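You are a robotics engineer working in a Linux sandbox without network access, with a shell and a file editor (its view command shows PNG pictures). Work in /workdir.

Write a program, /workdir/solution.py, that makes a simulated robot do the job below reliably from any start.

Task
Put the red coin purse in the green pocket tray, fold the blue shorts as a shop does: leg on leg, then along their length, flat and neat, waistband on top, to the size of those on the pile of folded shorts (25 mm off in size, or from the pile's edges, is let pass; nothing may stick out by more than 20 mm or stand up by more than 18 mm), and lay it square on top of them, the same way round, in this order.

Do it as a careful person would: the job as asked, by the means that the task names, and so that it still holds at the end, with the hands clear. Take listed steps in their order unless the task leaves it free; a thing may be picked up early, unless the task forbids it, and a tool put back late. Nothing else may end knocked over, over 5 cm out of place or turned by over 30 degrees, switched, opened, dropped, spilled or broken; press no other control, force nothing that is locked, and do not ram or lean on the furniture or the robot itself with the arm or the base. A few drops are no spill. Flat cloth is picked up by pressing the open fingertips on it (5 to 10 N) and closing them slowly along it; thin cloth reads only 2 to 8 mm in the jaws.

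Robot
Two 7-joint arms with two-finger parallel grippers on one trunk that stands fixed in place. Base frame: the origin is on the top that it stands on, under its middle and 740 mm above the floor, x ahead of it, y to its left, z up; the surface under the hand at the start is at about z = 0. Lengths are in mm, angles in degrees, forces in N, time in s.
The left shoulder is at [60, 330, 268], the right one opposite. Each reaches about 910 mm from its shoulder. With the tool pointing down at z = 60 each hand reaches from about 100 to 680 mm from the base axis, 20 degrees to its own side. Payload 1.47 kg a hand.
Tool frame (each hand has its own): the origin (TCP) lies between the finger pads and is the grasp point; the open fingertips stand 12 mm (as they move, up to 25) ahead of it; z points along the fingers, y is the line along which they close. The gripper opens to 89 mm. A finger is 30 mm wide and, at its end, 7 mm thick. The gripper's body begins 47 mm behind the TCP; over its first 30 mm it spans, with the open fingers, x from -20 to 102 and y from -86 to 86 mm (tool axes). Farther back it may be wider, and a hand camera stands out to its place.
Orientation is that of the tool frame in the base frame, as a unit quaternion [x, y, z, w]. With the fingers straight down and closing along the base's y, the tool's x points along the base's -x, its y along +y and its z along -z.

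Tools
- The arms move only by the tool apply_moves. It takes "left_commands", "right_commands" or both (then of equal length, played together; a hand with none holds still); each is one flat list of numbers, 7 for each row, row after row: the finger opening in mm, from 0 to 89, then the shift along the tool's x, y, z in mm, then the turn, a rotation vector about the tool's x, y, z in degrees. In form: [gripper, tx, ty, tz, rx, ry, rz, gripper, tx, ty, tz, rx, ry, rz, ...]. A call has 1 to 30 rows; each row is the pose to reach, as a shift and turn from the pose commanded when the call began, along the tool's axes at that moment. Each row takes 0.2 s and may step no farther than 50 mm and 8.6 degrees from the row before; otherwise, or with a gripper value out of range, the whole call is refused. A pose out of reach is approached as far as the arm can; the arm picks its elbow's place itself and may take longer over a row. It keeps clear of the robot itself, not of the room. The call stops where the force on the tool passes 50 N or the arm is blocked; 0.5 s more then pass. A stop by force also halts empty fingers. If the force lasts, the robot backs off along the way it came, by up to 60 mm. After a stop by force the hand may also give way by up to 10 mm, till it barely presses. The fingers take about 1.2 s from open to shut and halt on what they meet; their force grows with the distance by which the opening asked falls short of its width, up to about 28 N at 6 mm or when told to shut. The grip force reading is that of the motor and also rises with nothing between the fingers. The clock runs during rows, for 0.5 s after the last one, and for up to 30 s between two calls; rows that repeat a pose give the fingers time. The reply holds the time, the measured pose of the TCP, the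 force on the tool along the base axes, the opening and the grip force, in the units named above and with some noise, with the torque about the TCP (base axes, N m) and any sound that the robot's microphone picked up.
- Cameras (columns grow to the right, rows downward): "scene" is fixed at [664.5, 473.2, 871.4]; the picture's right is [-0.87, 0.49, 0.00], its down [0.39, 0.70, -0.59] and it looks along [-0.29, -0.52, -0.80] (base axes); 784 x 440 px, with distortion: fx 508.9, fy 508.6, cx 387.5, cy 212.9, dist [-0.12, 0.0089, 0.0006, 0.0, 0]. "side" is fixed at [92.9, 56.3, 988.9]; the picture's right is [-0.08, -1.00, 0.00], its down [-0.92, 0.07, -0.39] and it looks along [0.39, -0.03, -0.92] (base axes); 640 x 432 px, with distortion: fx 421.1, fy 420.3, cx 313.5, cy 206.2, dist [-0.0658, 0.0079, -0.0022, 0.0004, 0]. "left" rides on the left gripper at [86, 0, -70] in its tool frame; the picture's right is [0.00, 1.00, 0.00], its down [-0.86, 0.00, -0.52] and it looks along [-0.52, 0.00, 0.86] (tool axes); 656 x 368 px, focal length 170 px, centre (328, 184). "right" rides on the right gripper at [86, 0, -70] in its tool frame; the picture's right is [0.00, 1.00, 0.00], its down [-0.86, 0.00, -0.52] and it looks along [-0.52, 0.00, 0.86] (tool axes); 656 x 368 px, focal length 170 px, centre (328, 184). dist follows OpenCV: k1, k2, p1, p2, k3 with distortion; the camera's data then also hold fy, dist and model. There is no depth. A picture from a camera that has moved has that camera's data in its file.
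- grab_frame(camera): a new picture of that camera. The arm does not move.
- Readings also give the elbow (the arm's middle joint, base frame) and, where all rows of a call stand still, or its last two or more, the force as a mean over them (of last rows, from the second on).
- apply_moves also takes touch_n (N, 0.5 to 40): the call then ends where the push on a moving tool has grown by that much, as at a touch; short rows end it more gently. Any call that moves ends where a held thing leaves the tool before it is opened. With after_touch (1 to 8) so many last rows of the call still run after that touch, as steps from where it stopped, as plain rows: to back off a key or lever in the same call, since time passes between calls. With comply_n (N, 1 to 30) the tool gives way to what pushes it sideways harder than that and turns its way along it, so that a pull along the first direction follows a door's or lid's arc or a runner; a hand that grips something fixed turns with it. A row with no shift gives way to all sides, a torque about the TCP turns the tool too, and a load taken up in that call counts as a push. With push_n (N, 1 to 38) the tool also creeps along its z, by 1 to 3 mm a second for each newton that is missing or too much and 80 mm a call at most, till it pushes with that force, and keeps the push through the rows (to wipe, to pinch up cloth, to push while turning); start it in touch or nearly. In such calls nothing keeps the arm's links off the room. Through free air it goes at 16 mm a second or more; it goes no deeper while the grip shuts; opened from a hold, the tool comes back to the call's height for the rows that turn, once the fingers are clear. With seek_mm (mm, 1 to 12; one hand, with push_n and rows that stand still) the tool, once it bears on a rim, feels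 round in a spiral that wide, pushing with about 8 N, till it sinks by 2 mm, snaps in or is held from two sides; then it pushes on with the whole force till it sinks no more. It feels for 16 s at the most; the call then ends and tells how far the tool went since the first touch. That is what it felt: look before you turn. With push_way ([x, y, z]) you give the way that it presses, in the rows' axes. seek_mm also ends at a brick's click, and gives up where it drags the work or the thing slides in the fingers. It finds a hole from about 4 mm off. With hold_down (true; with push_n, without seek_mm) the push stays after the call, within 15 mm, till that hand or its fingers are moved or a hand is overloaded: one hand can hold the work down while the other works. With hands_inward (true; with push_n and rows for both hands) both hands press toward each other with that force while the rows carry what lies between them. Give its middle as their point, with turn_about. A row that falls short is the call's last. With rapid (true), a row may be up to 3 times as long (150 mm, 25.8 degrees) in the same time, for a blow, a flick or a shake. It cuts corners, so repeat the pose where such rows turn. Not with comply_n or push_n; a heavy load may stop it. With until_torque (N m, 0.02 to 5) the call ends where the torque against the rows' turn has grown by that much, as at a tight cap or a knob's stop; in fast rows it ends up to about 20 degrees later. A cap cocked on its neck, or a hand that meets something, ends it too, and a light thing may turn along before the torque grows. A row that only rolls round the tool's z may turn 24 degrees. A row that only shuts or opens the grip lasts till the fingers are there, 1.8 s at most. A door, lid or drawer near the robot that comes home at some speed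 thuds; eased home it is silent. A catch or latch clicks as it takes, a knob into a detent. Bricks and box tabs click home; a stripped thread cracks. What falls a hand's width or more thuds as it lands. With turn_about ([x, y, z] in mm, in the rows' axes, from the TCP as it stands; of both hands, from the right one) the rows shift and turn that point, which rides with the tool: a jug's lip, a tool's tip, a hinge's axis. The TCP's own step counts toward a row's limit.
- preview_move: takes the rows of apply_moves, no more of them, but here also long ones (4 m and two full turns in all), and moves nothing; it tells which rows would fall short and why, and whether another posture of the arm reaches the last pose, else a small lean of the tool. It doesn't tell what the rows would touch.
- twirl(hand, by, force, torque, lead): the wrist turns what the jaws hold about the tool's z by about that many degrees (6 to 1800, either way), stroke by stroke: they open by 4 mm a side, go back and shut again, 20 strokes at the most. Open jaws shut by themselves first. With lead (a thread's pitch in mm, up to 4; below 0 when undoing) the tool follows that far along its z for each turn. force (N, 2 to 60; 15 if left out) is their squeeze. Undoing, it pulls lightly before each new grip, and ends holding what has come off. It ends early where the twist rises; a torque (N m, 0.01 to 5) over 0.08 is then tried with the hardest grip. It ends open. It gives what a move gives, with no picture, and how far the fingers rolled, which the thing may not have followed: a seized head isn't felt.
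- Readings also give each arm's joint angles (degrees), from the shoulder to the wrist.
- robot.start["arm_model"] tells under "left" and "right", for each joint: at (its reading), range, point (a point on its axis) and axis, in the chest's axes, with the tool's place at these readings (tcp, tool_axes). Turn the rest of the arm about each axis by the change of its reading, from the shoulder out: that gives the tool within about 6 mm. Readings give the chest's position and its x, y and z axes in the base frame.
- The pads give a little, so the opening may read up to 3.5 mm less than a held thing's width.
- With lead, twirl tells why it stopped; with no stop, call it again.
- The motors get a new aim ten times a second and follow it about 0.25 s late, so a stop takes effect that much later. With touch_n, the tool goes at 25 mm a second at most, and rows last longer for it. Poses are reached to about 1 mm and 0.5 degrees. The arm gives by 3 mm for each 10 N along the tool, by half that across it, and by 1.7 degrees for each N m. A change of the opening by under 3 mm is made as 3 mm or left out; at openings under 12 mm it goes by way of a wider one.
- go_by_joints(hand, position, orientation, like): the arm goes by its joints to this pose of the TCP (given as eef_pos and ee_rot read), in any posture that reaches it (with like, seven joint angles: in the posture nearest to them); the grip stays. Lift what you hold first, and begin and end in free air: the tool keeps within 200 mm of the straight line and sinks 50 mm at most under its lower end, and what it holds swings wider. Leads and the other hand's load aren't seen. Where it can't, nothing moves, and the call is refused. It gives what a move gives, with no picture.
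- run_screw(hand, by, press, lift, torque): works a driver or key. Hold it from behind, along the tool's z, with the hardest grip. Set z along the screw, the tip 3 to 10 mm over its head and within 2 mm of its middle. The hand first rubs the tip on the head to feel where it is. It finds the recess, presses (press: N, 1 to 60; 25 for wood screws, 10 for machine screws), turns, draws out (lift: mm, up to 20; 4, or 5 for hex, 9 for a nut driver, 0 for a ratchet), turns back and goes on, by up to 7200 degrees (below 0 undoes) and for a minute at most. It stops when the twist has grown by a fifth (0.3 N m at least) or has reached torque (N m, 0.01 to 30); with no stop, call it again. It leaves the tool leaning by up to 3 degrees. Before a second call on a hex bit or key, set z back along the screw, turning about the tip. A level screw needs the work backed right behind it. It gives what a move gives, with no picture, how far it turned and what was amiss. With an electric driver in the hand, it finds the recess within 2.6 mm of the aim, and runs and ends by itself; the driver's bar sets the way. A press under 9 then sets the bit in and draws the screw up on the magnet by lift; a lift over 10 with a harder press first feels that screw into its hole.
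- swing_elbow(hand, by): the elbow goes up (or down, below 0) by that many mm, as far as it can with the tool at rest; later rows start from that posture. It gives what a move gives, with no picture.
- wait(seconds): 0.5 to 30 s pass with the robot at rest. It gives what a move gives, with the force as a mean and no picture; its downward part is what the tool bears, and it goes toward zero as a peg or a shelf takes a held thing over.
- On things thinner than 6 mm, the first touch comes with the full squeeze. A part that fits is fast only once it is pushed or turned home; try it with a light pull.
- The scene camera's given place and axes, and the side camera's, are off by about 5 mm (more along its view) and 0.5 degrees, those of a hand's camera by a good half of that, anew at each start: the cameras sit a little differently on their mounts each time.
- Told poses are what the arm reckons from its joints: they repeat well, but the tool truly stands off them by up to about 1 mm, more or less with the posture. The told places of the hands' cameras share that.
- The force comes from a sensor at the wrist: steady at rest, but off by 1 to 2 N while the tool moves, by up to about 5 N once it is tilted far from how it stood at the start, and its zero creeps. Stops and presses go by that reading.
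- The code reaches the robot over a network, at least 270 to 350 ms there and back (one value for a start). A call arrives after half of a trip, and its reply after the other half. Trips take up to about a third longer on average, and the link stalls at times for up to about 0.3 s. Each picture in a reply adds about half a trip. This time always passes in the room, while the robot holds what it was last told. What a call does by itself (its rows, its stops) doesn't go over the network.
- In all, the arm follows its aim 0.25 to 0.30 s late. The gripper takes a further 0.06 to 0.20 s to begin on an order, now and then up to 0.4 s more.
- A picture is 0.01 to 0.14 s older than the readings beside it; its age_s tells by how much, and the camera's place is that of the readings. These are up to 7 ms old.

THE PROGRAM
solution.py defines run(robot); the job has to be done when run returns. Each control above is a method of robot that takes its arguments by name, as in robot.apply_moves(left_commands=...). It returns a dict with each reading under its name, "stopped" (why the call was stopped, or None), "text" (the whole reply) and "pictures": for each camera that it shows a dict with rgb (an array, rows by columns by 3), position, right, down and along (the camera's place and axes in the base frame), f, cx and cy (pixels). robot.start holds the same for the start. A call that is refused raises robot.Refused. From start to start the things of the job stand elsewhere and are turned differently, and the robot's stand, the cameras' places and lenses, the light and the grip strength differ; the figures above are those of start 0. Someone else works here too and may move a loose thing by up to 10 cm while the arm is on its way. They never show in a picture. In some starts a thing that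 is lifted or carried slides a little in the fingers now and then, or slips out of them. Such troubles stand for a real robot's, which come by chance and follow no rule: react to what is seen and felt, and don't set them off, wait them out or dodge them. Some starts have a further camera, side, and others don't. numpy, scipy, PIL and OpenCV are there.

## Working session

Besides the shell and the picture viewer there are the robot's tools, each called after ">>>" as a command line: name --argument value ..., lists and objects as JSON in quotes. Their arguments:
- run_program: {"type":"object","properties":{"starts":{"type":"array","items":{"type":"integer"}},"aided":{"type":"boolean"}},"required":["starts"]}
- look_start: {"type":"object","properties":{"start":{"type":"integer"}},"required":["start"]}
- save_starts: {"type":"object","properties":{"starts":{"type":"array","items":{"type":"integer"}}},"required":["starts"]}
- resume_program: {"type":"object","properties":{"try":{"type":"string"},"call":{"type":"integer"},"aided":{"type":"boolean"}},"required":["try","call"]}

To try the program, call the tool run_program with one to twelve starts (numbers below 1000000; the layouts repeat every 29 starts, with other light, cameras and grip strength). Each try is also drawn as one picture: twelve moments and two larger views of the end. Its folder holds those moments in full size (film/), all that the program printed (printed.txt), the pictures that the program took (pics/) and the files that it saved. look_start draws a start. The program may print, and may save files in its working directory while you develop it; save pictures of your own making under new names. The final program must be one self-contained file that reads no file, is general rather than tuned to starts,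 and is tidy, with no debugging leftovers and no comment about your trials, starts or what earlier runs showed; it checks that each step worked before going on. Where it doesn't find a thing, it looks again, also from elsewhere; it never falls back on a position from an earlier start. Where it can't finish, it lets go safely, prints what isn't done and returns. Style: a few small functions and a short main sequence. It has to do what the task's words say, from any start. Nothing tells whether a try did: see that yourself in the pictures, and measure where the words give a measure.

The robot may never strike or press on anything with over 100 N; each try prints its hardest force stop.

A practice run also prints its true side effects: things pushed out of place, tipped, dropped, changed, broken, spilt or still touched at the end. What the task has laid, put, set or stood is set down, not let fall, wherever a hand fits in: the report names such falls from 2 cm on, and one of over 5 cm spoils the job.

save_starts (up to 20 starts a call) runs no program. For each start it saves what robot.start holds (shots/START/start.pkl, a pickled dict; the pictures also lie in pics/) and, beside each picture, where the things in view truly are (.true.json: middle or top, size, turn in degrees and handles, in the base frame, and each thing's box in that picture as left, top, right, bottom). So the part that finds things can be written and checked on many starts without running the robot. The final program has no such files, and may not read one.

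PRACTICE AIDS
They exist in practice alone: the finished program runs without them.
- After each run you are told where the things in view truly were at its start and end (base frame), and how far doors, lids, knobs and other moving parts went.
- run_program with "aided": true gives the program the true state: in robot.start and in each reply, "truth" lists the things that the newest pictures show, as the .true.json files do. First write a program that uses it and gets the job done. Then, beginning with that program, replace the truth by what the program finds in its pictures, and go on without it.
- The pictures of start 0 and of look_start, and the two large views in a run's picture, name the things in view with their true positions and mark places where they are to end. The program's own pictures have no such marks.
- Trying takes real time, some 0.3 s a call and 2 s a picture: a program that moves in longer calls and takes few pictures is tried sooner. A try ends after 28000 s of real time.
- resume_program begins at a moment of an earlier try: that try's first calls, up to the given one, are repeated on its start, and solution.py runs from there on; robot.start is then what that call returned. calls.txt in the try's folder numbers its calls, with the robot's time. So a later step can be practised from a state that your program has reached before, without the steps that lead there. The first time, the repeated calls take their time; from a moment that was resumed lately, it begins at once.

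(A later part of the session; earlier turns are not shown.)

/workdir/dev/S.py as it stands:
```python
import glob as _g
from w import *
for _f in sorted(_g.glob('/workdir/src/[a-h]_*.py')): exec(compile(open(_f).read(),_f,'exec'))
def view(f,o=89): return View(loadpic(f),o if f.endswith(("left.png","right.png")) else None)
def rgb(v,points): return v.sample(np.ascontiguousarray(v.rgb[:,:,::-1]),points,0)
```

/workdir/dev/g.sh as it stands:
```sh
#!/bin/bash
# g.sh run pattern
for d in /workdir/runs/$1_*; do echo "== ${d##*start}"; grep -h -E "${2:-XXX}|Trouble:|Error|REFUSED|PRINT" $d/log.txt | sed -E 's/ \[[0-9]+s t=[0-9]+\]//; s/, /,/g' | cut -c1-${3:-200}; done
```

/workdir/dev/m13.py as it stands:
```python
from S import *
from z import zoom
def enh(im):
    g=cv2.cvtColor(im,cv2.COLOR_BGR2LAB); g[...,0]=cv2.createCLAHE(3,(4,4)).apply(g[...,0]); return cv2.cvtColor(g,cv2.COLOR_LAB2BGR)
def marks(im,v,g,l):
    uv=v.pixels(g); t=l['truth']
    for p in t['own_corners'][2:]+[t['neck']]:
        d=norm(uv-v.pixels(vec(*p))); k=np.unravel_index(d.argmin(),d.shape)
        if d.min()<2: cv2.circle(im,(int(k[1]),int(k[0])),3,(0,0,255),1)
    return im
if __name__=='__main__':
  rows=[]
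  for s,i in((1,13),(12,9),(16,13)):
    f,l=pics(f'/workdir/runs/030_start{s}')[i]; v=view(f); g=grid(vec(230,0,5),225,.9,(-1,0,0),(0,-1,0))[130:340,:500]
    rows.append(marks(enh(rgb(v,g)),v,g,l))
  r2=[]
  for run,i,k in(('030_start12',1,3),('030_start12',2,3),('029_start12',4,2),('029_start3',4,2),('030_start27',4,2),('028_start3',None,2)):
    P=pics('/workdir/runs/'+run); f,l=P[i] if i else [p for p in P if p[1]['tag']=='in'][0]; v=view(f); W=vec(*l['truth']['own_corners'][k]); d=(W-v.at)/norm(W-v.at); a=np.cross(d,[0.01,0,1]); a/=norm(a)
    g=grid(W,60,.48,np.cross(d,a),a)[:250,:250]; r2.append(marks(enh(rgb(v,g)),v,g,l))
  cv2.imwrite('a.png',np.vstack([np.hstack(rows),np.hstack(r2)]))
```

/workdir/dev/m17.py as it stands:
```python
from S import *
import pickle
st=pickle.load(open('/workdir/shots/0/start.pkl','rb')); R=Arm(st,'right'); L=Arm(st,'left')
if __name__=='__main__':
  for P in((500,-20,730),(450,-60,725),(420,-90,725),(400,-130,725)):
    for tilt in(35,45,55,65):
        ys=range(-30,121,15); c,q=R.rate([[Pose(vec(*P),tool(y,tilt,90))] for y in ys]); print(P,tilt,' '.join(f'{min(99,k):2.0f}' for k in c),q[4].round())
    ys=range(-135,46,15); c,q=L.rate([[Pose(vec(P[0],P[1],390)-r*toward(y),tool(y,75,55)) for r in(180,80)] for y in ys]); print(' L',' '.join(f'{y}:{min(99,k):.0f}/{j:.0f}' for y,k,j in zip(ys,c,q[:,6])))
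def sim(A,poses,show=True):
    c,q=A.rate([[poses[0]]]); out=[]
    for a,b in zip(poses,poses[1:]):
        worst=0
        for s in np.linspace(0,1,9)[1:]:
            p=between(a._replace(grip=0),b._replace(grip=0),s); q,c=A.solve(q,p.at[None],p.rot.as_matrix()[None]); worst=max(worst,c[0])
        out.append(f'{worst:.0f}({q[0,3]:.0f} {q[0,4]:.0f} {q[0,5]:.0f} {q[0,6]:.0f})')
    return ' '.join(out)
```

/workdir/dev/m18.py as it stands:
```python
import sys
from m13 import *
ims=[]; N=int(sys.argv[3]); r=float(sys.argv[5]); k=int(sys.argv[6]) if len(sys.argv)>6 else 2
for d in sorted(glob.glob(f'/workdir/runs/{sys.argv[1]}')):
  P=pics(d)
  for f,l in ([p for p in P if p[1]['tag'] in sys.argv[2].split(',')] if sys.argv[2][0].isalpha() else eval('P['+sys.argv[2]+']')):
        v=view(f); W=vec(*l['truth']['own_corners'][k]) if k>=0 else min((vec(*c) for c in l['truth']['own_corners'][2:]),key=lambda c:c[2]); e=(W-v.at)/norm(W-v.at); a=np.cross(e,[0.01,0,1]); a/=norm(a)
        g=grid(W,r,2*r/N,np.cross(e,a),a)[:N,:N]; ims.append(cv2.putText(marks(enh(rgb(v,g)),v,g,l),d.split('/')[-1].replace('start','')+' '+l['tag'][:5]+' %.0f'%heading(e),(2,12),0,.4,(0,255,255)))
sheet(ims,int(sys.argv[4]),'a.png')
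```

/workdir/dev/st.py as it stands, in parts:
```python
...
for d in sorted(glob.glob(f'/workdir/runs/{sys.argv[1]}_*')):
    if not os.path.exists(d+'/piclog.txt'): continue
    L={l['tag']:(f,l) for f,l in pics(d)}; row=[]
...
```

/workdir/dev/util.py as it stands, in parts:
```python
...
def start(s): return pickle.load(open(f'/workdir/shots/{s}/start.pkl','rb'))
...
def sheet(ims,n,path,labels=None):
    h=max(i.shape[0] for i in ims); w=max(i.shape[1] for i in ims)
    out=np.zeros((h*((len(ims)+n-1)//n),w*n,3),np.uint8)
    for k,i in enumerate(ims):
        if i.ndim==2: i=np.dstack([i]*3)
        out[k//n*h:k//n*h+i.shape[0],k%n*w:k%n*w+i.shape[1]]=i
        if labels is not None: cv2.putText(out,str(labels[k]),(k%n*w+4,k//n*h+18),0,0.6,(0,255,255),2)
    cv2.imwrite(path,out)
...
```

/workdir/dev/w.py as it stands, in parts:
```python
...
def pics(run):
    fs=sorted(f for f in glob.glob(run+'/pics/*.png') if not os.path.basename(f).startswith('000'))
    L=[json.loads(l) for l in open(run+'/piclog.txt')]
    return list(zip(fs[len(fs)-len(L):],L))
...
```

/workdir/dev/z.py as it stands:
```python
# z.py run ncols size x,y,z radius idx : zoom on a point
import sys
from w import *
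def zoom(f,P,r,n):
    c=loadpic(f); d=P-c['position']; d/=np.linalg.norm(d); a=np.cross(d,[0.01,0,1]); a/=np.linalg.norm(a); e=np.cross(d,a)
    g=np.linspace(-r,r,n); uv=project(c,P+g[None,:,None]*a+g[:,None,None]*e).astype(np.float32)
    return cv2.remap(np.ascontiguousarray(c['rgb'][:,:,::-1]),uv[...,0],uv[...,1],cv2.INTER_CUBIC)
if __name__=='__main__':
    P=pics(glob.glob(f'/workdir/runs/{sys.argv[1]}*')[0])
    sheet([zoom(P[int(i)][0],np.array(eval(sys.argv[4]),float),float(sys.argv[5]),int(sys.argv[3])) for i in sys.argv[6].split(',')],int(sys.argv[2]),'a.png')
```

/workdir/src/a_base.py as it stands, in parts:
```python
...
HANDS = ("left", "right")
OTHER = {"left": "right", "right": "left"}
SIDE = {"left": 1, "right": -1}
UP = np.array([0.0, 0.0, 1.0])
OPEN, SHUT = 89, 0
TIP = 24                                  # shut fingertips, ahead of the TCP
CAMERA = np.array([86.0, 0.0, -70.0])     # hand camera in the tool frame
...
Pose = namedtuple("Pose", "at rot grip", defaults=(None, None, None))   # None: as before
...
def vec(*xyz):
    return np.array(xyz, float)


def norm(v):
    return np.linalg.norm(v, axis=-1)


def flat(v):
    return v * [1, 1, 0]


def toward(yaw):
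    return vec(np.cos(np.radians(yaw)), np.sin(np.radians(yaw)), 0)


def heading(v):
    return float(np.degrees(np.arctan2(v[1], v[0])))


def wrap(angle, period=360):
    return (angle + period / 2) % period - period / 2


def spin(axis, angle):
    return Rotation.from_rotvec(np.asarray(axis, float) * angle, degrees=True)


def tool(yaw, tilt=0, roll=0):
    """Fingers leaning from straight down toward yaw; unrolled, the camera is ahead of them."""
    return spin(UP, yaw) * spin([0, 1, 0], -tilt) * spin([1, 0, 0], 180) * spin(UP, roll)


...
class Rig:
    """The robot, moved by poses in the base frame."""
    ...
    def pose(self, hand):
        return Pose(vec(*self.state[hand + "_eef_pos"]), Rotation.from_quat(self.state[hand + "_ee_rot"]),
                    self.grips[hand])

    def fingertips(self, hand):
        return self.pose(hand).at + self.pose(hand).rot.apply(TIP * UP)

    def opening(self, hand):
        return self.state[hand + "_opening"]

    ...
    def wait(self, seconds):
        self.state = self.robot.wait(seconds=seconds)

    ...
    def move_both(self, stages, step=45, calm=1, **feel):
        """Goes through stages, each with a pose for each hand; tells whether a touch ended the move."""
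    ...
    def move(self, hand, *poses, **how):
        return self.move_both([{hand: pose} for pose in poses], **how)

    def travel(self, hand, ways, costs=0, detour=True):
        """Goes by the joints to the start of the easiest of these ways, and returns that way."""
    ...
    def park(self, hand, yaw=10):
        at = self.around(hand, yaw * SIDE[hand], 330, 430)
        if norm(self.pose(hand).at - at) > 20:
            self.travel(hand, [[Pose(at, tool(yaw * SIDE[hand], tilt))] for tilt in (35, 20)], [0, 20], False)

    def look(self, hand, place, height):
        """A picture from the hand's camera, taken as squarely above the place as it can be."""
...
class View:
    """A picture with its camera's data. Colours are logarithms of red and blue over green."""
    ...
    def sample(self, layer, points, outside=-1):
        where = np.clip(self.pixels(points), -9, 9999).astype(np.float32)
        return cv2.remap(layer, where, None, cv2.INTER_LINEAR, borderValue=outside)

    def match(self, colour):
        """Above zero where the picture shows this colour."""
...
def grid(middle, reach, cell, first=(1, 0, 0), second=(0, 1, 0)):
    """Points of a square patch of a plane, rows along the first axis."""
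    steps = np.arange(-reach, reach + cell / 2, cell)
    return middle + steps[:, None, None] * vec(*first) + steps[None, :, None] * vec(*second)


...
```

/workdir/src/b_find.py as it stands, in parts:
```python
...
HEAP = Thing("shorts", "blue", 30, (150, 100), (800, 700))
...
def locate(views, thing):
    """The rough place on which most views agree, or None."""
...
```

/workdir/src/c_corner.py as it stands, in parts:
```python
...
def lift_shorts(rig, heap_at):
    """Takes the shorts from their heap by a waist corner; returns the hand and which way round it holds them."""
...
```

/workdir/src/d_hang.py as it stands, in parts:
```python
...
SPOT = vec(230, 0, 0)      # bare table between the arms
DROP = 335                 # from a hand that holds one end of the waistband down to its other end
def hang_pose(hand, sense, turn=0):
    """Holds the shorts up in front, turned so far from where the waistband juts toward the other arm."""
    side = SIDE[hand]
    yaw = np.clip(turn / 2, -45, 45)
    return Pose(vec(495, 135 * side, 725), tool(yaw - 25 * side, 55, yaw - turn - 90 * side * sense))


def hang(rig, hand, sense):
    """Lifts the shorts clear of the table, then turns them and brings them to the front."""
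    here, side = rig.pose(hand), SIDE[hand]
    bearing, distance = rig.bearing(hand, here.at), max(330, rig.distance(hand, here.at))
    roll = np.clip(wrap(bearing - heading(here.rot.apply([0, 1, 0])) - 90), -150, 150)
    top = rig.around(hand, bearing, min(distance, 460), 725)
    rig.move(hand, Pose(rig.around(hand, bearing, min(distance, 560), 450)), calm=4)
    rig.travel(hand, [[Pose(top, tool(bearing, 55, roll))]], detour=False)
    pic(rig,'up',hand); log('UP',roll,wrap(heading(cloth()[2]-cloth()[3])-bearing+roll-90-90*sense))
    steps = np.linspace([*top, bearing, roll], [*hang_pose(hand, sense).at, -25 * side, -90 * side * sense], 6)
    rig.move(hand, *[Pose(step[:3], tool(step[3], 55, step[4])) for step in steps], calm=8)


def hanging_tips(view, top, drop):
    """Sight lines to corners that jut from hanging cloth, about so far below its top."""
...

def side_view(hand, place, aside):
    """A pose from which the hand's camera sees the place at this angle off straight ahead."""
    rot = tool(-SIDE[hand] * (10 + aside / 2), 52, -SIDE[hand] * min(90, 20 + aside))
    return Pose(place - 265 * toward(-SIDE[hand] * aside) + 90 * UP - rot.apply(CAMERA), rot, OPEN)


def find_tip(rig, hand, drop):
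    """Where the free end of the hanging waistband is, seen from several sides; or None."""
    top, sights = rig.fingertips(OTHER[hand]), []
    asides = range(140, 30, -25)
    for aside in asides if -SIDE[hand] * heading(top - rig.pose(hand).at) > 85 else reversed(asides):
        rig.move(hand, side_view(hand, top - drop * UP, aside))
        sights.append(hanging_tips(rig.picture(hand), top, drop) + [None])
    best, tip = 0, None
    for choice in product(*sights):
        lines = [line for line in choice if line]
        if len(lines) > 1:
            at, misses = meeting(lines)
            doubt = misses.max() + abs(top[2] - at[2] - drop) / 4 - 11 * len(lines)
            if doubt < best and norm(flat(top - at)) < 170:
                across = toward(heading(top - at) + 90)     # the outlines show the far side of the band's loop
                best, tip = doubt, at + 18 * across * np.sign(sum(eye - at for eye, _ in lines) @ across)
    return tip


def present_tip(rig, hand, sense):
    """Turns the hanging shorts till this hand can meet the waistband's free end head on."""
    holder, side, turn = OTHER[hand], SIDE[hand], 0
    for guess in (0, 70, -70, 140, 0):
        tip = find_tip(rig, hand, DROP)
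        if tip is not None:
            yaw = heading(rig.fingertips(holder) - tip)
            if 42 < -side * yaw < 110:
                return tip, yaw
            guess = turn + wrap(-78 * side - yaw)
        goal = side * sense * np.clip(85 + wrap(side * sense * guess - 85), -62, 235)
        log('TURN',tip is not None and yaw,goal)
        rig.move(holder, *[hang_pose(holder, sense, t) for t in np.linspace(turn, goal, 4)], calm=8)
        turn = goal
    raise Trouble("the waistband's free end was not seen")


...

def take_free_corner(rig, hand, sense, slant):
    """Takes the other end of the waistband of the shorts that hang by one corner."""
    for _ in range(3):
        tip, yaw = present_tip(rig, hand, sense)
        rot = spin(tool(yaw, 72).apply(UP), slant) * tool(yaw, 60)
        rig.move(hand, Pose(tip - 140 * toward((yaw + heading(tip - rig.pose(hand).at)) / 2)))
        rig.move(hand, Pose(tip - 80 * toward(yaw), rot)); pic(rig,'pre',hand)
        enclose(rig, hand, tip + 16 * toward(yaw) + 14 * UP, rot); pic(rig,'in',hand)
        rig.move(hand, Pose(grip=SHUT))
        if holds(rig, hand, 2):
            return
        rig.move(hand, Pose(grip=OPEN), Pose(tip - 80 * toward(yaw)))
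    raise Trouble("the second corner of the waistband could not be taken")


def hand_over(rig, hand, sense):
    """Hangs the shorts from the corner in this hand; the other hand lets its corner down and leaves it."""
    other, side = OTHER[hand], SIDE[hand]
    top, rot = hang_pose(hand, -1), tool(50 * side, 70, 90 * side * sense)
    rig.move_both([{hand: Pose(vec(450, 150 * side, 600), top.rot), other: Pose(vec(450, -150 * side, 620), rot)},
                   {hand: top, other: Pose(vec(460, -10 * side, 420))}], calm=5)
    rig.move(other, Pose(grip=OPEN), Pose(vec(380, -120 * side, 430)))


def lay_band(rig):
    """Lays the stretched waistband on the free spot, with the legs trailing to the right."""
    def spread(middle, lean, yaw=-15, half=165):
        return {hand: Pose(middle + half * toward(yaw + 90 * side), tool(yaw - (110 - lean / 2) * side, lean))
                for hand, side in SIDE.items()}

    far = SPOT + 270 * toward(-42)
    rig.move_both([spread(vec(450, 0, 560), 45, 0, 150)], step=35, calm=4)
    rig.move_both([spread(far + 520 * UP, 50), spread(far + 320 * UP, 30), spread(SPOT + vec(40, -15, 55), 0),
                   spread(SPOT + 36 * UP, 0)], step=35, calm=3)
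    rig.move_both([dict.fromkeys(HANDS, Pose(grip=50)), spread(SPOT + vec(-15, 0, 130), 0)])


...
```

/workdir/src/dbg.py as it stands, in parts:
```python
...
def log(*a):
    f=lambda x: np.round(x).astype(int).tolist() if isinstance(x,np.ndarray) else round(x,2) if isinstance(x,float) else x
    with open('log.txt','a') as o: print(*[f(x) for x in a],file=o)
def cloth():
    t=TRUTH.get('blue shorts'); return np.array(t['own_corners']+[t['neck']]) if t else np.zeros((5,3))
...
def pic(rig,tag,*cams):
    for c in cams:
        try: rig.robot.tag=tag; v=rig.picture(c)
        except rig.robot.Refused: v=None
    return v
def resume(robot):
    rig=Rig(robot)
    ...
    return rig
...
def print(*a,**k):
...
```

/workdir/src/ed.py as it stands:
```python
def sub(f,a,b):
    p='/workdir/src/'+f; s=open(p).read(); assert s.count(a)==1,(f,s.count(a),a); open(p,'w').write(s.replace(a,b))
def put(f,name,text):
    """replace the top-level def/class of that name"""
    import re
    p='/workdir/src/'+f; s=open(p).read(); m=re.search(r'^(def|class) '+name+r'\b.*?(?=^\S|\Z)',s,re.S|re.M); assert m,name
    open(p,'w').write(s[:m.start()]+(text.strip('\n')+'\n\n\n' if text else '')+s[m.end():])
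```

>>> run_program --starts '[1,0]' --aided true

```text
start 1: the program ran to its end; ended at 179 s after 104 calls; force stops 0; side effects: din shorts is still touched; picture: runs/048_start1/film.png
truly, at the start (base frame, mm): red coin purse middle [208.0, -128.0, 10.0], turned 142.0 degrees; din dish top [370.0, 121.0, 4.0], turned 149.0 degrees; blue shorts middle [295.0, -381.0, 34.0], its own corners (two of the hem, then the upper outer ends) [[320.0, -421.0, 1.0], [405.0, -323.0, 1.0], [331.0, -250.0, 6.0], [208.0, -336.0, 2.0]], the middle of its top edge [334.0, -313.0, 1.0], 18% lying open; folded beige shorts middle [517.0, -83.0, 30.0], turned 44.0 degrees; folded grey shorts middle [539.0, -88.0, 14.0], turned 41.0 degrees; linen board middle [522.0, -82.0, 3.0], turned 43.0 degrees; green pocket tray middle [370.0, 121.0, 11.0], turned 149.0 degrees
truly, at the end (base frame, mm): red coin purse middle [208.0, -117.0, 10.0], turned 144.0 degrees; din dish top [370.0, 121.0, 4.0], turned 149.0 degrees; blue shorts middle [248.0, -107.0, 20.0], its own corners (two of the hem, then the upper outer ends) [[298.0, -393.0, 14.0], [364.0, -258.0, 2.0], [238.0, 169.0, 14.0], [116.0, -117.0, 1.0]], the middle of its top edge [163.0, 26.0, 1.0], 38% lying open; green pocket tray middle [370.0, 121.0, 11.0], turned 149.0 degrees; folded beige shorts middle [517.0, -83.0, 30.0], turned 44.0 degrees; linen board middle [522.0, -82.0, 3.0], turned 43.0 degrees; folded grey shorts middle [539.0, -88.0, 14.0], turned 41.0 degrees

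start 0: the program ran to its end; ended at 122 s after 71 calls; force stops 0; side effects: din shorts is still touched; picture: runs/048_start0/film.png
truly, at the start (base frame, mm): red coin purse middle [443.0, -11.0, 10.0], turned 171.0 degrees; din dish top [364.0, 203.0, 4.0], turned 165.0 degrees; blue shorts middle [676.0, -215.0, 34.0], its own corners (two of the hem, then the upper outer ends) [[723.0, -214.0, 1.0], [683.0, -90.0, 1.0], [582.0, -116.0, 5.0], [592.0, -266.0, 2.0]], the middle of its top edge [638.0, -146.0, 1.0], 18% lying open; green pocket tray middle [364.0, 203.0, 11.0], turned 165.0 degrees; folded beige shorts middle [619.0, 225.0, 30.0], turned 91.0 degrees; folded grey shorts middle [638.0, 239.0, 14.0], turned 88.0 degrees; linen board middle [621.0, 229.0, 3.0], turned 90.0 degrees
truly, at the end (base frame, mm): red coin purse middle [443.0, -11.0, 10.0], turned 171.0 degrees; din dish top [364.0, 203.0, 4.0], turned 165.0 degrees; blue shorts middle [486.0, -119.0, 380.0], its own corners (two of the hem, then the upper outer ends) [[418.0, -150.0, 247.0], [571.0, -125.0, 53.0], [570.0, -62.0, 371.0], [486.0, -106.0, 694.0]], the middle of its top edge [528.0, -53.0, 508.0], 11% lying open
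```

```bash
cd /workdir/dev; ./g.sh 048 "^[A-Z0-9]{2,} |!"; python3 m18.py '048_*' pre,in,shut 170 6 70 -1
```

```text
== 0
UP -62.4 -163.54
TURN 175.8 106.2
TURN False 70.0
TURN -126.54 118.54
TURN False 140.0
TURN -21.45 83.45
CRASH Traceback (most recent call last):
<run_path>.Trouble: the waistband's free end was not seen
== 1
UP 102.04 45.51
GRIP1 [-11,-1,-2] 5.9 CW2 147 CW3 194
TURN 3.05 74.95
TURN 112.14 40.81
TURN 20.58 98.23
TURN 110.06 66.17
GRIP2 [7,-8,-30] 6.4 CW2 123 CW3 197
BAND [164,18,0] 368.49 -21.2 [[31,186,13],[13,-163,12],[-2,31,2]]
```

View /workdir/dev/a.png

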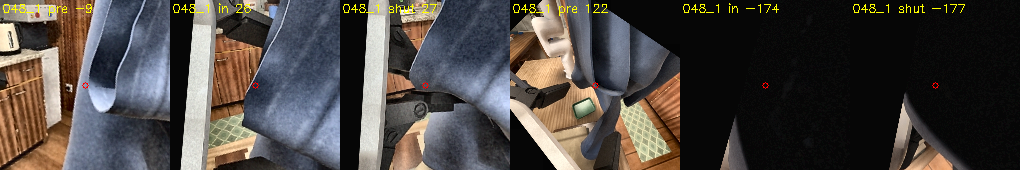

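```bash
cd /workdir/dev; cat > tips.py <<'E'
import sys
from m13 import *
def scans(pat):
  for d in sorted(glob.glob(f'/workdir/runs/{pat}')):
    if not os.path.exists(d+'/piclog.txt'): continue
    P=[p for p in pics(d) if p[1]['tag']=='find_tip']
    for i in range(0,len(P)-4,5):
        l=P[i+2][1]; o=OTHER[l['cam']]; r=Rotation.from_quat(l[o+'_ee_rot']); top=vec(*l[o+'_eef_pos'])+r.apply(TIP*UP)
        Ws=[min((vec(*c) for c in q[1]['truth']['own_corners'][2:]),key=lambda c:c[2]) for q in P[i:i+5]]
        yield d.split('/')[-1].replace('start',''),P[i:i+5],top,Ws
if __name__=='__main__':
  ims=[]
  for n,(name,P,top,Ws) in enumerate(scans(sys.argv[1])):
    out=[]
    for (f,l),W in zip(P,Ws):
        v=view(f); L=hanging_tips(v,top,DROP); out.append('%.0f:%s'%(heading(top-v.at),[int(norm(np.cross(W-p,w/norm(w)))) for p,w in L]))
        if str(n) in sys.argv[2].split(','):
            g=grid(top-DROP*UP,170,2,-UP,toward(heading(top-v.at)-90))[10:140]; ims.append(marks(enh(rgb(v,g)),v,g,l))
    print(n,name,P[0][1]['cam'][0],[int(heading(top-W)) for W in Ws[::2]],int(norm(flat(top-W))),int(W[2]-top[2]),*out)
  if ims: sheet(ims,5,'a.png')
E
python3 tips.py '048_*' 1,3,6,7,8
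```

```text
0 048_0 l [142, 155, 149] 81 -335 -40:[] -65:[94] -90:[180] -115:[31] -140:[21, 164]
1 048_0 l [-101, -101, -102] 101 -334 -140:[17] -115:[25] -90:[] -65:[88] -40:[177]
2 048_0 l [-144, -165, -152] 86 -338 -40:[189] -65:[31] -90:[28] -115:[131] -140:[]
3 048_0 l [-95, -87, -92] 101 -337 -140:[17] -115:[24] -90:[] -65:[] -40:[162]
4 048_0 l [-59, -57, -51] 101 -339 -40:[] -65:[127] -90:[] -115:[16] -140:[16]
5 048_1 l [-60, -58, -61] 101 -328 -40:[84] -65:[43, 53] -90:[27] -115:[16, 141] -140:[]
6 048_1 r [46, 53, 52] 120 -284 40:[] 65:[41, 48] 90:[3, 57, 28, 41] 115:[112, 116] 140:[]
7 048_1 r [98, 99, 98] 113 -275 140:[98, 87, 89, 48, 90] 115:[33, 54, 21, 30, 39] 90:[29, 78, 85, 52, 41] 65:[5] 40:[]
8 048_1 r [79, 77, 78] 113 -280 40:[] 65:[86, 83] 90:[40] 115:[3, 31, 18, 96, 86] 140:[]
9 048_1 r [112, 112, 112] 110 -270 140:[62, 70, 80, 74, 51] 115:[58, 54] 90:[10, 54, 51] 65:[1] 40:[155]
10 048_1 r [95, 93, 98] 112 -276 40:[] 65:[6] 90:[62, 28, 25, 51, 46, 30, 59] 115:[2, 55, 30, 51, 38] 140:[]
```

View /workdir/dev/a.png

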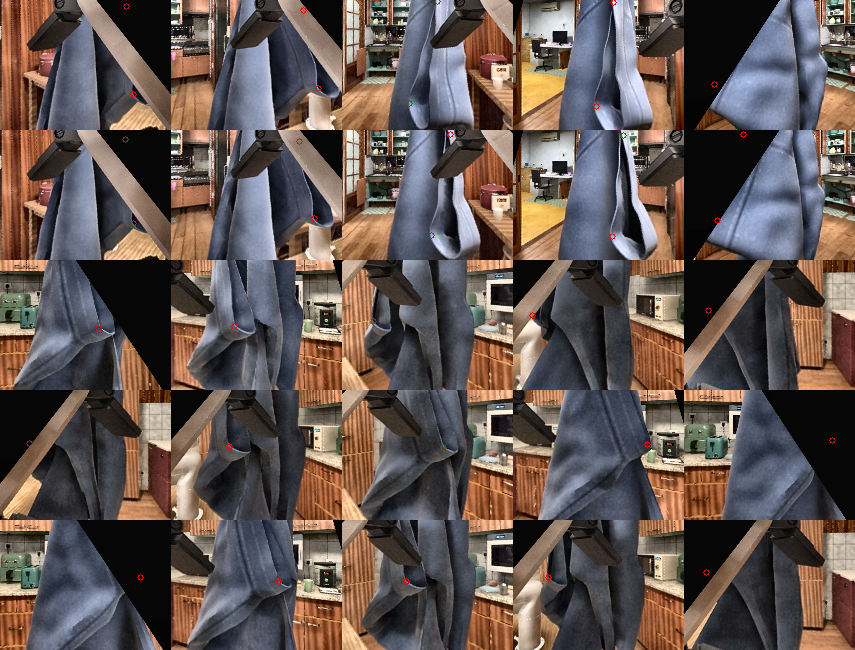

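```bash
cd /workdir/src; grep -E "hang" ../runs/048_start0/log.txt | cut -c1-60; python3 - <<'E'
from ed import *
put('d_hang.py','side_view','''
def side_view(hand, place, aside, back=275, above=100):
    """A pose from which the hand's camera sees the place at this angle off straight ahead."""
    rot = tool(-SIDE[hand] * (20 + 0.6 * aside), 15 + np.degrees(np.arctan2(back, above)))
    return Pose(place - back * toward(-SIDE[hand] * aside) + above * UP - rot.apply(CAMERA), rot, OPEN)
''')
E
cat > x2.py <<'E'
def run(robot):
    rig=resume(robot); h,o='right','left'; sense=1; last=0
    for t in(0,60,120,170):
        rig.move(h,*[hang_pose(h,1,k) for k in np.linspace(last,t,3)],calm=8); last=t; P=rig.fingertips(h)-DROP*UP
        for v in((140,),(100,),(100,95,190),(55,95,190),(60,)):
            rig.move(o,side_view(o,P,*v)); pic(rig,'find_tip',o)
E
./mk x2.py; cd ../dev; python3 - <<'E'
from m17 import *
h='left'; P=hang_pose('right',1).at-DROP*UP+vec(18,0,-10)
print(sim(L,[side_view(h,P,*v) for v in((100,),(140,),(100,),(100,95,190),(55,95,190),(60,),(140,))]))
E
```

```text
#9 [23s t=18] pinch R(592 -270 31) o=36.1 F(0 0 2) q(-32 33 
#13 [95s t=36] hang R(591 -267 450) o=2.8 F(-0 1 -2) q(-34 2
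#14 [102s t=38] hang* R(517 -276 725) o=3.1 F(-1 0 -2) q(-7 
#16 [129s t=45] hang R(495 -136 725) o=3.1 F(-0 0 -2) q(-22 
73(21 107 100 -89) 2(117 94 77 -120) 2(90 37 66 -63) 1(114 4 42 -12) 2(164 28 -35 -69) 564(24 4 83 -80)
```

```bash
cd /workdir/src; sed -i 's/for v in((140,),(100,),(100,95,190),(55,95,190),(60,))/for v in((130,),(100,),(70,),(55,95,190),(110,95,190))/' x2.py; ./mk x2.py; cd ../dev; cat > m19.py <<'E'
from tips import *
ims=[]
for name,P,top,Ws in scans(sys.argv[1]):
    print([int(heading(top-W)) for W in Ws])
    for i,(f,l) in enumerate(P):
        v=view(f); g=grid(top-DROP*UP,170,2,-UP,toward(heading(top-v.at)-90)) if i<3 else grid(top-DROP*UP,200,400/170,-toward(-70),toward(-160))
        im=marks(enh(rgb(v,g)),v,g,l)[:170,:170].copy(); m=(v.sample(v.match('blue'),g)>0).astype(np.uint8)
        cv2.drawContours(im,cv2.findContours(m,cv2.RETR_LIST,cv2.CHAIN_APPROX_NONE)[0],-1,(0,255,0),1); ims.append(im)
sheet(ims,5,'a.png')
E
```

```text
(no output)
```

>>> resume_program --try "048_start0" --call 16 --aided true

```text
start 0: the program ran to its end; ended at 117 s after 44 calls; force stops 0; side effects: din shorts is still touched; picture: runs/049_start0/film.png
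truly, at the start (base frame, mm): red coin purse middle [443.0, -11.0, 10.0], turned 171.0 degrees; din dish top [364.0, 203.0, 4.0], turned 165.0 degrees; blue shorts middle [676.0, -215.0, 34.0], its own corners (two of the hem, then the upper outer ends) [[723.0, -214.0, 1.0], [683.0, -90.0, 1.0], [582.0, -116.0, 5.0], [592.0, -266.0, 2.0]], the middle of its top edge [638.0, -146.0, 1.0], 18% lying open; green pocket tray middle [364.0, 203.0, 11.0], turned 165.0 degrees; folded beige shorts middle [619.0, 225.0, 30.0], turned 91.0 degrees; folded grey shorts middle [638.0, 239.0, 14.0], turned 88.0 degrees; linen board middle [621.0, 229.0, 3.0], turned 90.0 degrees
truly, at the end (base frame, mm): red coin purse middle [443.0, -11.0, 10.0], turned 171.0 degrees; din dish top [364.0, 203.0, 4.0], turned 165.0 degrees; blue shorts middle [508.0, -130.0, 377.0], its own corners (two of the hem, then the upper outer ends) [[550.0, -195.0, 244.0], [499.0, -35.0, 52.0], [413.0, -80.0, 372.0], [485.0, -135.0, 688.0]], the middle of its top edge [426.0, -113.0, 500.0], 12% lying open
```

```bash
cd /workdir/dev; ./g.sh 049 "^[A-Z0-9]{2,} |!"; python3 m19.py '049_*'
```

```text
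== 0
[146, 149, 148, 154, 128]
[-177, -140, -143, -158, -170]
[-75, -86, -77, -72, -86]
[-19, -21, -33, -35, -17]
```

View /workdir/dev/a.png

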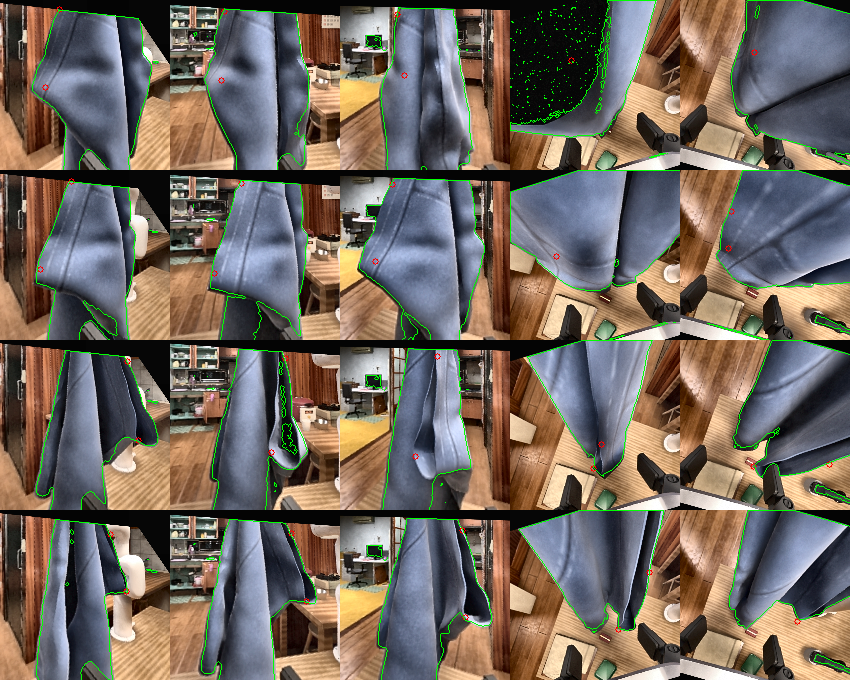

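```bash
cd /workdir/dev; cat > m20.py <<'E'
from m13 import *
rows=[]
for run in('048_start1','030_start12'):
    f,l=[p for p in pics('/workdir/runs/'+run) if p[1]['tag']=='take_middle'][0] if run[:3]=='048' else pics('/workdir/runs/'+run)[9]
    v=view(f); c=np.array(l['truth']['own_corners'][2:]); a=heading(c[0]-c[1])-90; g=grid(c.mean(0),225,.55,-toward(a),-toward(a+90))[250:510]; rows.append(marks(enh(rgb(v,g)),v,g,l)); print(c,l['truth']['neck'])
cv2.imwrite('a.png',np.vstack(rows))
E
python3 m20.py; cat f0.py | head -70
```

```text
[[ 260.  180.   13.]
 [ 117. -139.   12.]] [173.0, 48.0, 2.0]
[[ 199.  165.   20.]
 [ 207. -166.    2.]] [185.0, 27.0, 2.0]
A=-41; u=hd(A); v=hd(A+90); O=V(664,-282,38)-v*150
def at(x,z,pl,dz=0,y=0,skew=0,g=62,w=162):
    pr=min(pl,50); Rr=Rot.from_rotvec(-v*np.radians(pr))*tool(A+90,g,180); Rl=tool(A,pl,90)
    def back(p,d):
        p=np.radians(p); return -u*(d*np.sin(p)+15*(1-np.cos(p)))-UP*(10+d-d*np.cos(p))
    r=O+u*x+v*y+UP*z+back(pr,14); l=O+u*(x+skew)+v*y+UP*(z-dz)+back(pl,24)
    return (l+v*np.sqrt(w*w-((l-r)**2).sum()),Rl),(r,Rr)
def low(x,z,y=0,w=162):
    Rr=zx(hd(A+62)*.77-UP*.64,hd(A-28))
    return (O+u*(x+8)+v*(y+w)+UP*z,tool(A,60,90)),(O+u*(x+12)+v*y+UP*z,Rr)
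def way(b,*E,**kw): b.go(left=[e[0] for e in E],right=[e[1] for e in E],**kw)
def see(b): b.pic('scene'); b.pic('side')
def release(b):
    b.go(left=(None,None,22),right=(None,None,22))
    W={}
    for h in HANDS:
        p,R=b.pose(h); z=R.apply([0,0,1]); W[h]=[(p-unit(z*[1,1,0])*50,R),(p-z*60+UP*120,R)]
    b.go(**W,step=25)
def rel(b):
    c=b.corners()-O; log('      rel',[[int(p@u),int(p@v),int(p[2])] for p in c])
```

View /workdir/dev/a.png

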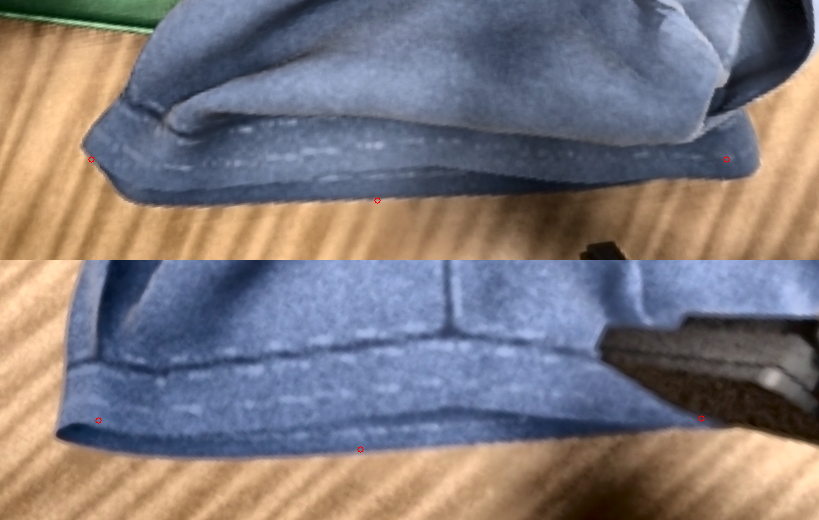

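```bash
cd /workdir/src; python3 - <<'E'
from ed import *
put('d_hang.py','hand_over','')
put('d_hang.py','side_view','''
def side_view(hand, place, aside):
    """A pose from which the hand's camera sees the place at this angle off straight ahead."""
    rot = tool(-SIDE[hand] * (20 + 0.6 * aside), 88)
    return Pose(place - 275 * toward(-SIDE[hand] * aside) + 100 * UP - rot.apply(CAMERA), rot, OPEN)
''')
sub('d_hang.py','range(140, 30, -25)','range(138, 60, -18)')
sub('d_hang.py','at) > 85 else','at) > 100 else')
sub('d_hang.py','Pose(vec(495, 135 * side, 725), tool(yaw - 25 * side, 55, yaw - turn - 90 * side * sense))','Pose(vec(480, 85 * side, 725), tool(yaw - 28 * side, 55, yaw - turn - 90 * side * sense))')
sub('d_hang.py','-25 * side, -90 * side * sense], 6)','-28 * side, -90 * side * sense], 6)')
sub('d_hang.py','np.clip(turn / 2, -45, 45)','np.clip(turn / 2, -38, 38)')
sub('d_hang.py','for step in steps], calm=8)','for step in steps], calm=16)')
sub('d_hang.py','goal, 4)], calm=8)','goal, 4)], calm=16)')
sub('d_hang.py','42 < -side * yaw < 110','35 < -side * yaw < 80')
sub('d_hang.py','turn + wrap(-78 * side - yaw)','turn + 0.85 * wrap(-58 * side - yaw)')
sub('d_hang.py','for guess in (0, 70, -70, 140, 0):\n','for guess in (60, 120, -60, 180, 0, 90, 0):\n        rig.wait(5)\n')
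sub('d_hang.py','def take_free_corner(rig, hand, sense, slant):','def take_free_corner(rig, hand, sense):')
sub('d_hang.py','rot = spin(tool(yaw, 72).apply(UP), slant) * tool(yaw, 60)','rot = tool(yaw, 65)')
sub('d_hang.py','            if 35 <','            log("EST",yaw,spin(UP,-yaw).apply(cloth()[2]-tip))\n            if 35 <')
put('d_hang.py','lay_band','''
def lay_band(rig, rolls):
    """Lays the stretched waistband on the free spot, with the legs trailing to the right."""
    def spread(middle, lean, yaw=-15, half=165):
        return {hand: Pose(middle + half * toward(yaw + 90 * side), tool(yaw - (110 - lean / 2) * side, lean, rolls[hand]))
                for hand, side in SIDE.items()}

    far = SPOT + 270 * toward(-42)
    rig.move_both([spread(vec(470, -40, 560), 45, 0, 150)], step=35, calm=4); pic(rig,'spread','scene')
    rig.move_both([spread(far + 520 * UP, 50), spread(far + 320 * UP, 30), spread(SPOT + vec(40, -15, 55), 0),
                   spread(SPOT + 36 * UP, 0)], step=35, calm=3)
    rig.move_both([dict.fromkeys(HANDS, Pose(grip=50)), spread(SPOT + vec(-15, 0, 130), 0)])
''')
E
cat > x5.py <<'E'
def rel(rig,tag,h,k):
    pic(rig,'shut',h); p=rig.pose(h); c=cloth(); log(tag,p.rot.inv().apply(c[k]-p.at),rig.opening(h),'CW2',int(norm(c[4]-c[2])),'CW3',int(norm(c[4]-c[3])))
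def run(robot):
    rig=Rig(robot)
    views=[View(p,rig.opening(n) if n in HANDS else None) for n,p in robot.start['pictures'].items()]
    h,sense=lift_shorts(rig,locate(views,HEAP)); o=OTHER[h]
    rig.travel(o,[[side_view(o,hang_pose(h,1).at-DROP*UP,a) for a in(102,120)]])
    hang(rig,h,sense)
    take_free_corner(rig,o,sense); rel(rig,'GRIP',o,2); p=rig.pose(h); log('HOLD',p.rot.inv().apply(cloth()[3]-p.at),rig.opening(h))
    lay_band(rig,{o:0,h:90+90*sense})
    rig.move_both([{k:Pose(rig.pose(k).at+vec(30,0,80)) for k in HANDS}]); rig.park('left'); rig.robot.tag='lie'; rig.look('right',SPOT,300); log('LIE',cloth())
E
./mk x5.py; cd ../dev; cat > lie.py <<'E'
import sys
from m13 import *
ims=[]; c=float(sys.argv[3])
for d in sorted(glob.glob(f'/workdir/runs/{sys.argv[1]}')):
  if os.path.exists(d+'/piclog.txt'):
    for f,l in pics(d):
      if l['tag'] in sys.argv[2].split(','):
        v=view(f); g=grid(SPOT+vec(0,0,5),260,c,-toward(-15),-toward(75)); g=g[:int(len(g)*.7)]; ims.append(cv2.putText(marks(enh(rgb(v,g)),v,g,l),d.split('start')[1],(2,12),0,.45,(0,255,255)))
sheet(ims,int(sys.argv[4]),'a.png')
E
```

```text
(no output)
```

>>> run_program --starts '[12,0,3]' --aided true

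```text
start 12: the program ran to its end; ended at 85 s after 42 calls; force stops 0; side effects: none; picture: runs/050_start12/film.png
truly, at the start (base frame, mm): red coin purse middle [381.0, -217.0, 10.0], turned 143.0 degrees; din dish top [463.0, -66.0, 4.0], turned 125.0 degrees; blue shorts middle [375.0, -540.0, 34.0], its own corners (two of the hem, then the upper outer ends) [[389.0, -584.0, 1.0], [496.0, -511.0, 1.0], [442.0, -422.0, 5.0], [302.0, -475.0, 2.0]], the middle of its top edge [429.0, -484.0, 1.0], 18% lying open; green pocket tray middle [463.0, -66.0, 11.0], turned 125.0 degrees; folded beige shorts middle [666.0, -202.0, 30.0], turned 48.0 degrees; folded grey shorts middle [688.0, -206.0, 14.0], turned 46.0 degrees; linen board middle [670.0, -201.0, 3.0], turned 47.0 degrees
truly, at the end (base frame, mm): red coin purse middle [381.0, -217.0, 10.0], turned 143.0 degrees; din dish top [463.0, -66.0, 4.0], turned 125.0 degrees; blue shorts middle [348.0, -80.0, 20.0], its own corners (two of the hem, then the upper outer ends) [[374.0, -345.0, 2.0], [472.0, -37.0, 5.0], [253.0, 166.0, 13.0], [163.0, -136.0, 4.0]], the middle of its top edge [216.0, 45.0, 2.0], 50% lying open; green pocket tray middle [463.0, -66.0, 11.0], turned 125.0 degrees

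start 0: the program ran to its end; ended at 122 s after 55 calls; force stops 0; side effects: none; picture: runs/050_start0/film.png
truly, at the start (base frame, mm): red coin purse middle [443.0, -11.0, 10.0], turned 171.0 degrees; din dish top [364.0, 203.0, 4.0], turned 165.0 degrees; blue shorts middle [676.0, -215.0, 34.0], its own corners (two of the hem, then the upper outer ends) [[723.0, -214.0, 1.0], [683.0, -90.0, 1.0], [582.0, -116.0, 5.0], [592.0, -266.0, 2.0]], the middle of its top edge [638.0, -146.0, 1.0], 18% lying open; green pocket tray middle [364.0, 203.0, 11.0], turned 165.0 degrees; folded beige shorts middle [619.0, 225.0, 30.0], turned 91.0 degrees; folded grey shorts middle [638.0, 239.0, 14.0], turned 88.0 degrees; linen board middle [621.0, 229.0, 3.0], turned 90.0 degrees
truly, at the end (base frame, mm): red coin purse middle [443.0, -11.0, 10.0], turned 171.0 degrees; din dish top [375.0, 199.0, 4.0], turned 172.0 degrees; blue shorts middle [349.0, -108.0, 16.0], its own corners (two of the hem, then the upper outer ends) [[367.0, -300.0, 2.0], [431.0, -57.0, 2.0], [286.0, 127.0, 33.0], [157.0, -112.0, 45.0]], the middle of its top edge [198.0, 52.0, 2.0], 58% lying open; green pocket tray middle [375.0, 199.0, 11.0], turned 172.0 degrees

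start 3: the program ran to its end; ended at 96 s after 43 calls; force stops 0; side effects: none; picture: runs/050_start3/film.png
truly, at the start (base frame, mm): red coin purse middle [383.0, -444.0, 10.0], turned 132.0 degrees; din dish top [454.0, -200.0, 4.0], turned 131.0 degrees; blue shorts middle [416.0, -709.0, 34.0], its own corners (two of the hem, then the upper outer ends) [[444.0, -746.0, 1.0], [520.0, -640.0, 1.0], [440.0, -575.0, 5.0], [325.0, -671.0, 2.0]], the middle of its top edge [448.0, -638.0, 1.0], 18% lying open; green pocket tray middle [454.0, -200.0, 11.0], turned 131.0 degrees; folded beige shorts middle [655.0, -358.0, 30.0], turned 43.0 degrees; folded grey shorts middle [677.0, -365.0, 14.0], turned 41.0 degrees; linen board middle [660.0, -357.0, 3.0], turned 42.0 degrees
truly, at the end (base frame, mm): red coin purse middle [383.0, -444.0, 10.0], turned 132.0 degrees; din dish top [454.0, -200.0, 4.0], turned 131.0 degrees; blue shorts middle [354.0, -91.0, 17.0], its own corners (two of the hem, then the upper outer ends) [[375.0, -350.0, 2.0], [476.0, -33.0, 2.0], [265.0, 164.0, 14.0], [158.0, -139.0, 17.0]], the middle of its top edge [203.0, 44.0, 2.0], 54% lying open; green pocket tray middle [454.0, -200.0, 11.0], turned 131.0 degrees
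```

```bash
cd /workdir/dev; ./g.sh 050 "^[A-Z0-9]{2,} |!|lay_band"; python3 lie.py '050_*' lie 1.6 3
```

```text
== 0
UP -62.75 -159.46
EST -173.03 [32,37,-10]
TURN -173.03 97.78
EST -70.53 [33,54,13]
GRIP [7,-21,32] 2.5 CW2 131 CW3 199
HOLD [-31,-13,28] 2.5
#48 lay_band L(469 110 559) o=2.5 F(-0 -0 -1) q(0 -8 5 84 45 94 -75) R(470 -190 560) o=2.5 F(-0 0 -1) q(-15 -7 7 82 47 104 97) 
#50 lay_band L(279 155 48) o=2.8 F(1 -3 24) q(19 -16 23 168 14 25 -96) R(190 -157 38) o=2.5 F(1 -0 6) q(37 -29 26 179 25 29 123) 
#51 lay_band L(254 164 119) o=49.6 F(-0 -0 0) q(23 -35 19 166 15 51 -96) R(171 -160 128) o=49.6 F(-0 -0 0) q(38 -57 22 174 21 62 126) 
LIE [[367,-300,2],[431,-57,2],[286,127,33],[157,-112,45],[198,52,2]]
== 12
UP 64.99 33.24
EST -37.3 [9,10,8]
GRIP [-6,0,4] 3.2 CW2 133 CW3 197
HOLD [-27,14,18] 3.2
#35 lay_band L(469 109 560) o=3.2 F(-0 -0 -2) q(-6 -8 11 84 46 94 -75) R(470 -191 560) o=3.2 F(-0 -0 -1) q(-23 -7 14 82 49 105 96) 
#37 lay_band L(273 159 37) o=3.2 F(0 -1 0) q(11 -14 32 168 19 25 -100) R(186 -162 38) o=3.2 F(0 0 0) q(37 -30 26 180 26 31 122) 
#38 lay_band L(257 160 129) o=50.1 F(-0 0 -0) q(17 -39 26 165 20 53 -100) R(172 -159 129) o=50.4 F(-0 0 0) q(38 -57 22 174 21 62 125) 
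LIE [[374,-345,2],[472,-37,5],[253,166,13],[163,-136,4],[216,45,2]]
== 3
UP 24.7 7.73
EST -45.05 [13,12,9]
GRIP [-4,-1,10] 3.6 CW2 138 CW3 195
HOLD [-26,11,23] 2.8
#36 lay_band L(470 110 560) o=3.6 F(1 -1 -2) q(-12 -7 15 83 47 95 -75) R(470 -190 561) o=2.8 F(0 0 -2) q(-64 -11 47 81 55 110 93) 
#38 lay_band L(275 159 37) o=3.6 F(1 -1 1) q(8 -14 36 168 21 24 -101) R(188 -160 36) o=2.8 F(1 0 1) q(36 -29 28 179 27 30 122) 
#39 lay_band L(258 159 129) o=50.4 F(-0 0 0) q(13 -39 30 164 23 53 -102) R(173 -159 130) o=49.6 F(0 0 0) q(37 -57 23 174 22 63 125) 
LIE [[375,-350,2],[476,-33,2],[265,164,14],[158,-139,17],[203,44,2]]
```

View /workdir/dev/a.png

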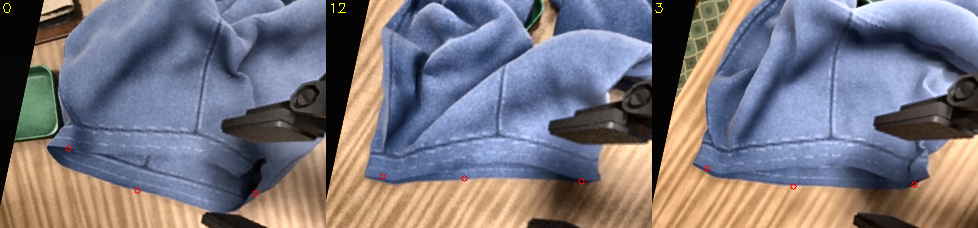

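```bash
cd /workdir/src; cat > x2.py <<'E'
def run(robot):
    rig=resume(robot); pic(rig,'x','right'); c=cloth(); a=heading(c[2]-c[3]); b=toward(a); P=flat(c[2])+18*toward(a-90); h='left'
    rig.move('right',Pose(rig.pose('right').at+vec(0,-110,0)))
    rig.travel(h,[[Pose(P+z*UP,tool(a-90)) for z in(120,29)]])
    rig.move(h,Pose(P+60*UP,grip=50),Pose(P+29*UP),Pose()); rig.move(h,Pose(grip=25),Pose(grip=0)); 
    rig.move(h,Pose(P+70*UP+10*b)); pic(rig,'lie','right'); p=rig.pose(h); log('GRIP',p.rot.inv().apply(cloth()[2]-p.at),rig.opening(h))
    rig.move(h,Pose(P+70*UP+60*b),Pose(P+40*UP+75*b),step=12);  rig.move(h,Pose(grip=30),Pose(P+120*UP+90*b)); pic(rig,'lie','right'); c=cloth(); log('LIE',c,norm(c[2:4]-c[4]))
E
./mk x2.py
```

```text
(no output)
```

>>> resume_program --try "050_start12" --call 42 --aided true

```text
start 12: the program ran to its end; ended at 104 s after 10 calls; force stops 0; side effects: none; picture: runs/051_start12/film.png
truly, at the start (base frame, mm): red coin purse middle [381.0, -217.0, 10.0], turned 143.0 degrees; din dish top [463.0, -66.0, 4.0], turned 125.0 degrees; blue shorts middle [375.0, -540.0, 34.0], its own corners (two of the hem, then the upper outer ends) [[389.0, -584.0, 1.0], [496.0, -511.0, 1.0], [442.0, -422.0, 5.0], [302.0, -475.0, 2.0]], the middle of its top edge [429.0, -484.0, 1.0], 18% lying open; green pocket tray middle [463.0, -66.0, 11.0], turned 125.0 degrees; folded beige shorts middle [666.0, -202.0, 30.0], turned 48.0 degrees; folded grey shorts middle [688.0, -206.0, 14.0], turned 46.0 degrees; linen board middle [670.0, -201.0, 3.0], turned 47.0 degrees
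truly, at the end (base frame, mm): red coin purse middle [381.0, -217.0, 10.0], turned 143.0 degrees; din dish top [463.0, -65.0, 4.0], turned 125.0 degrees; blue shorts middle [344.0, -50.0, 18.0], its own corners (two of the hem, then the upper outer ends) [[371.0, -346.0, 2.0], [472.0, -37.0, 5.0], [276.0, 239.0, 28.0], [158.0, -95.0, 8.0]], the middle of its top edge [218.0, 81.0, 2.0], 56% lying open; green pocket tray middle [463.0, -65.0, 11.0], turned 125.0 degrees
```

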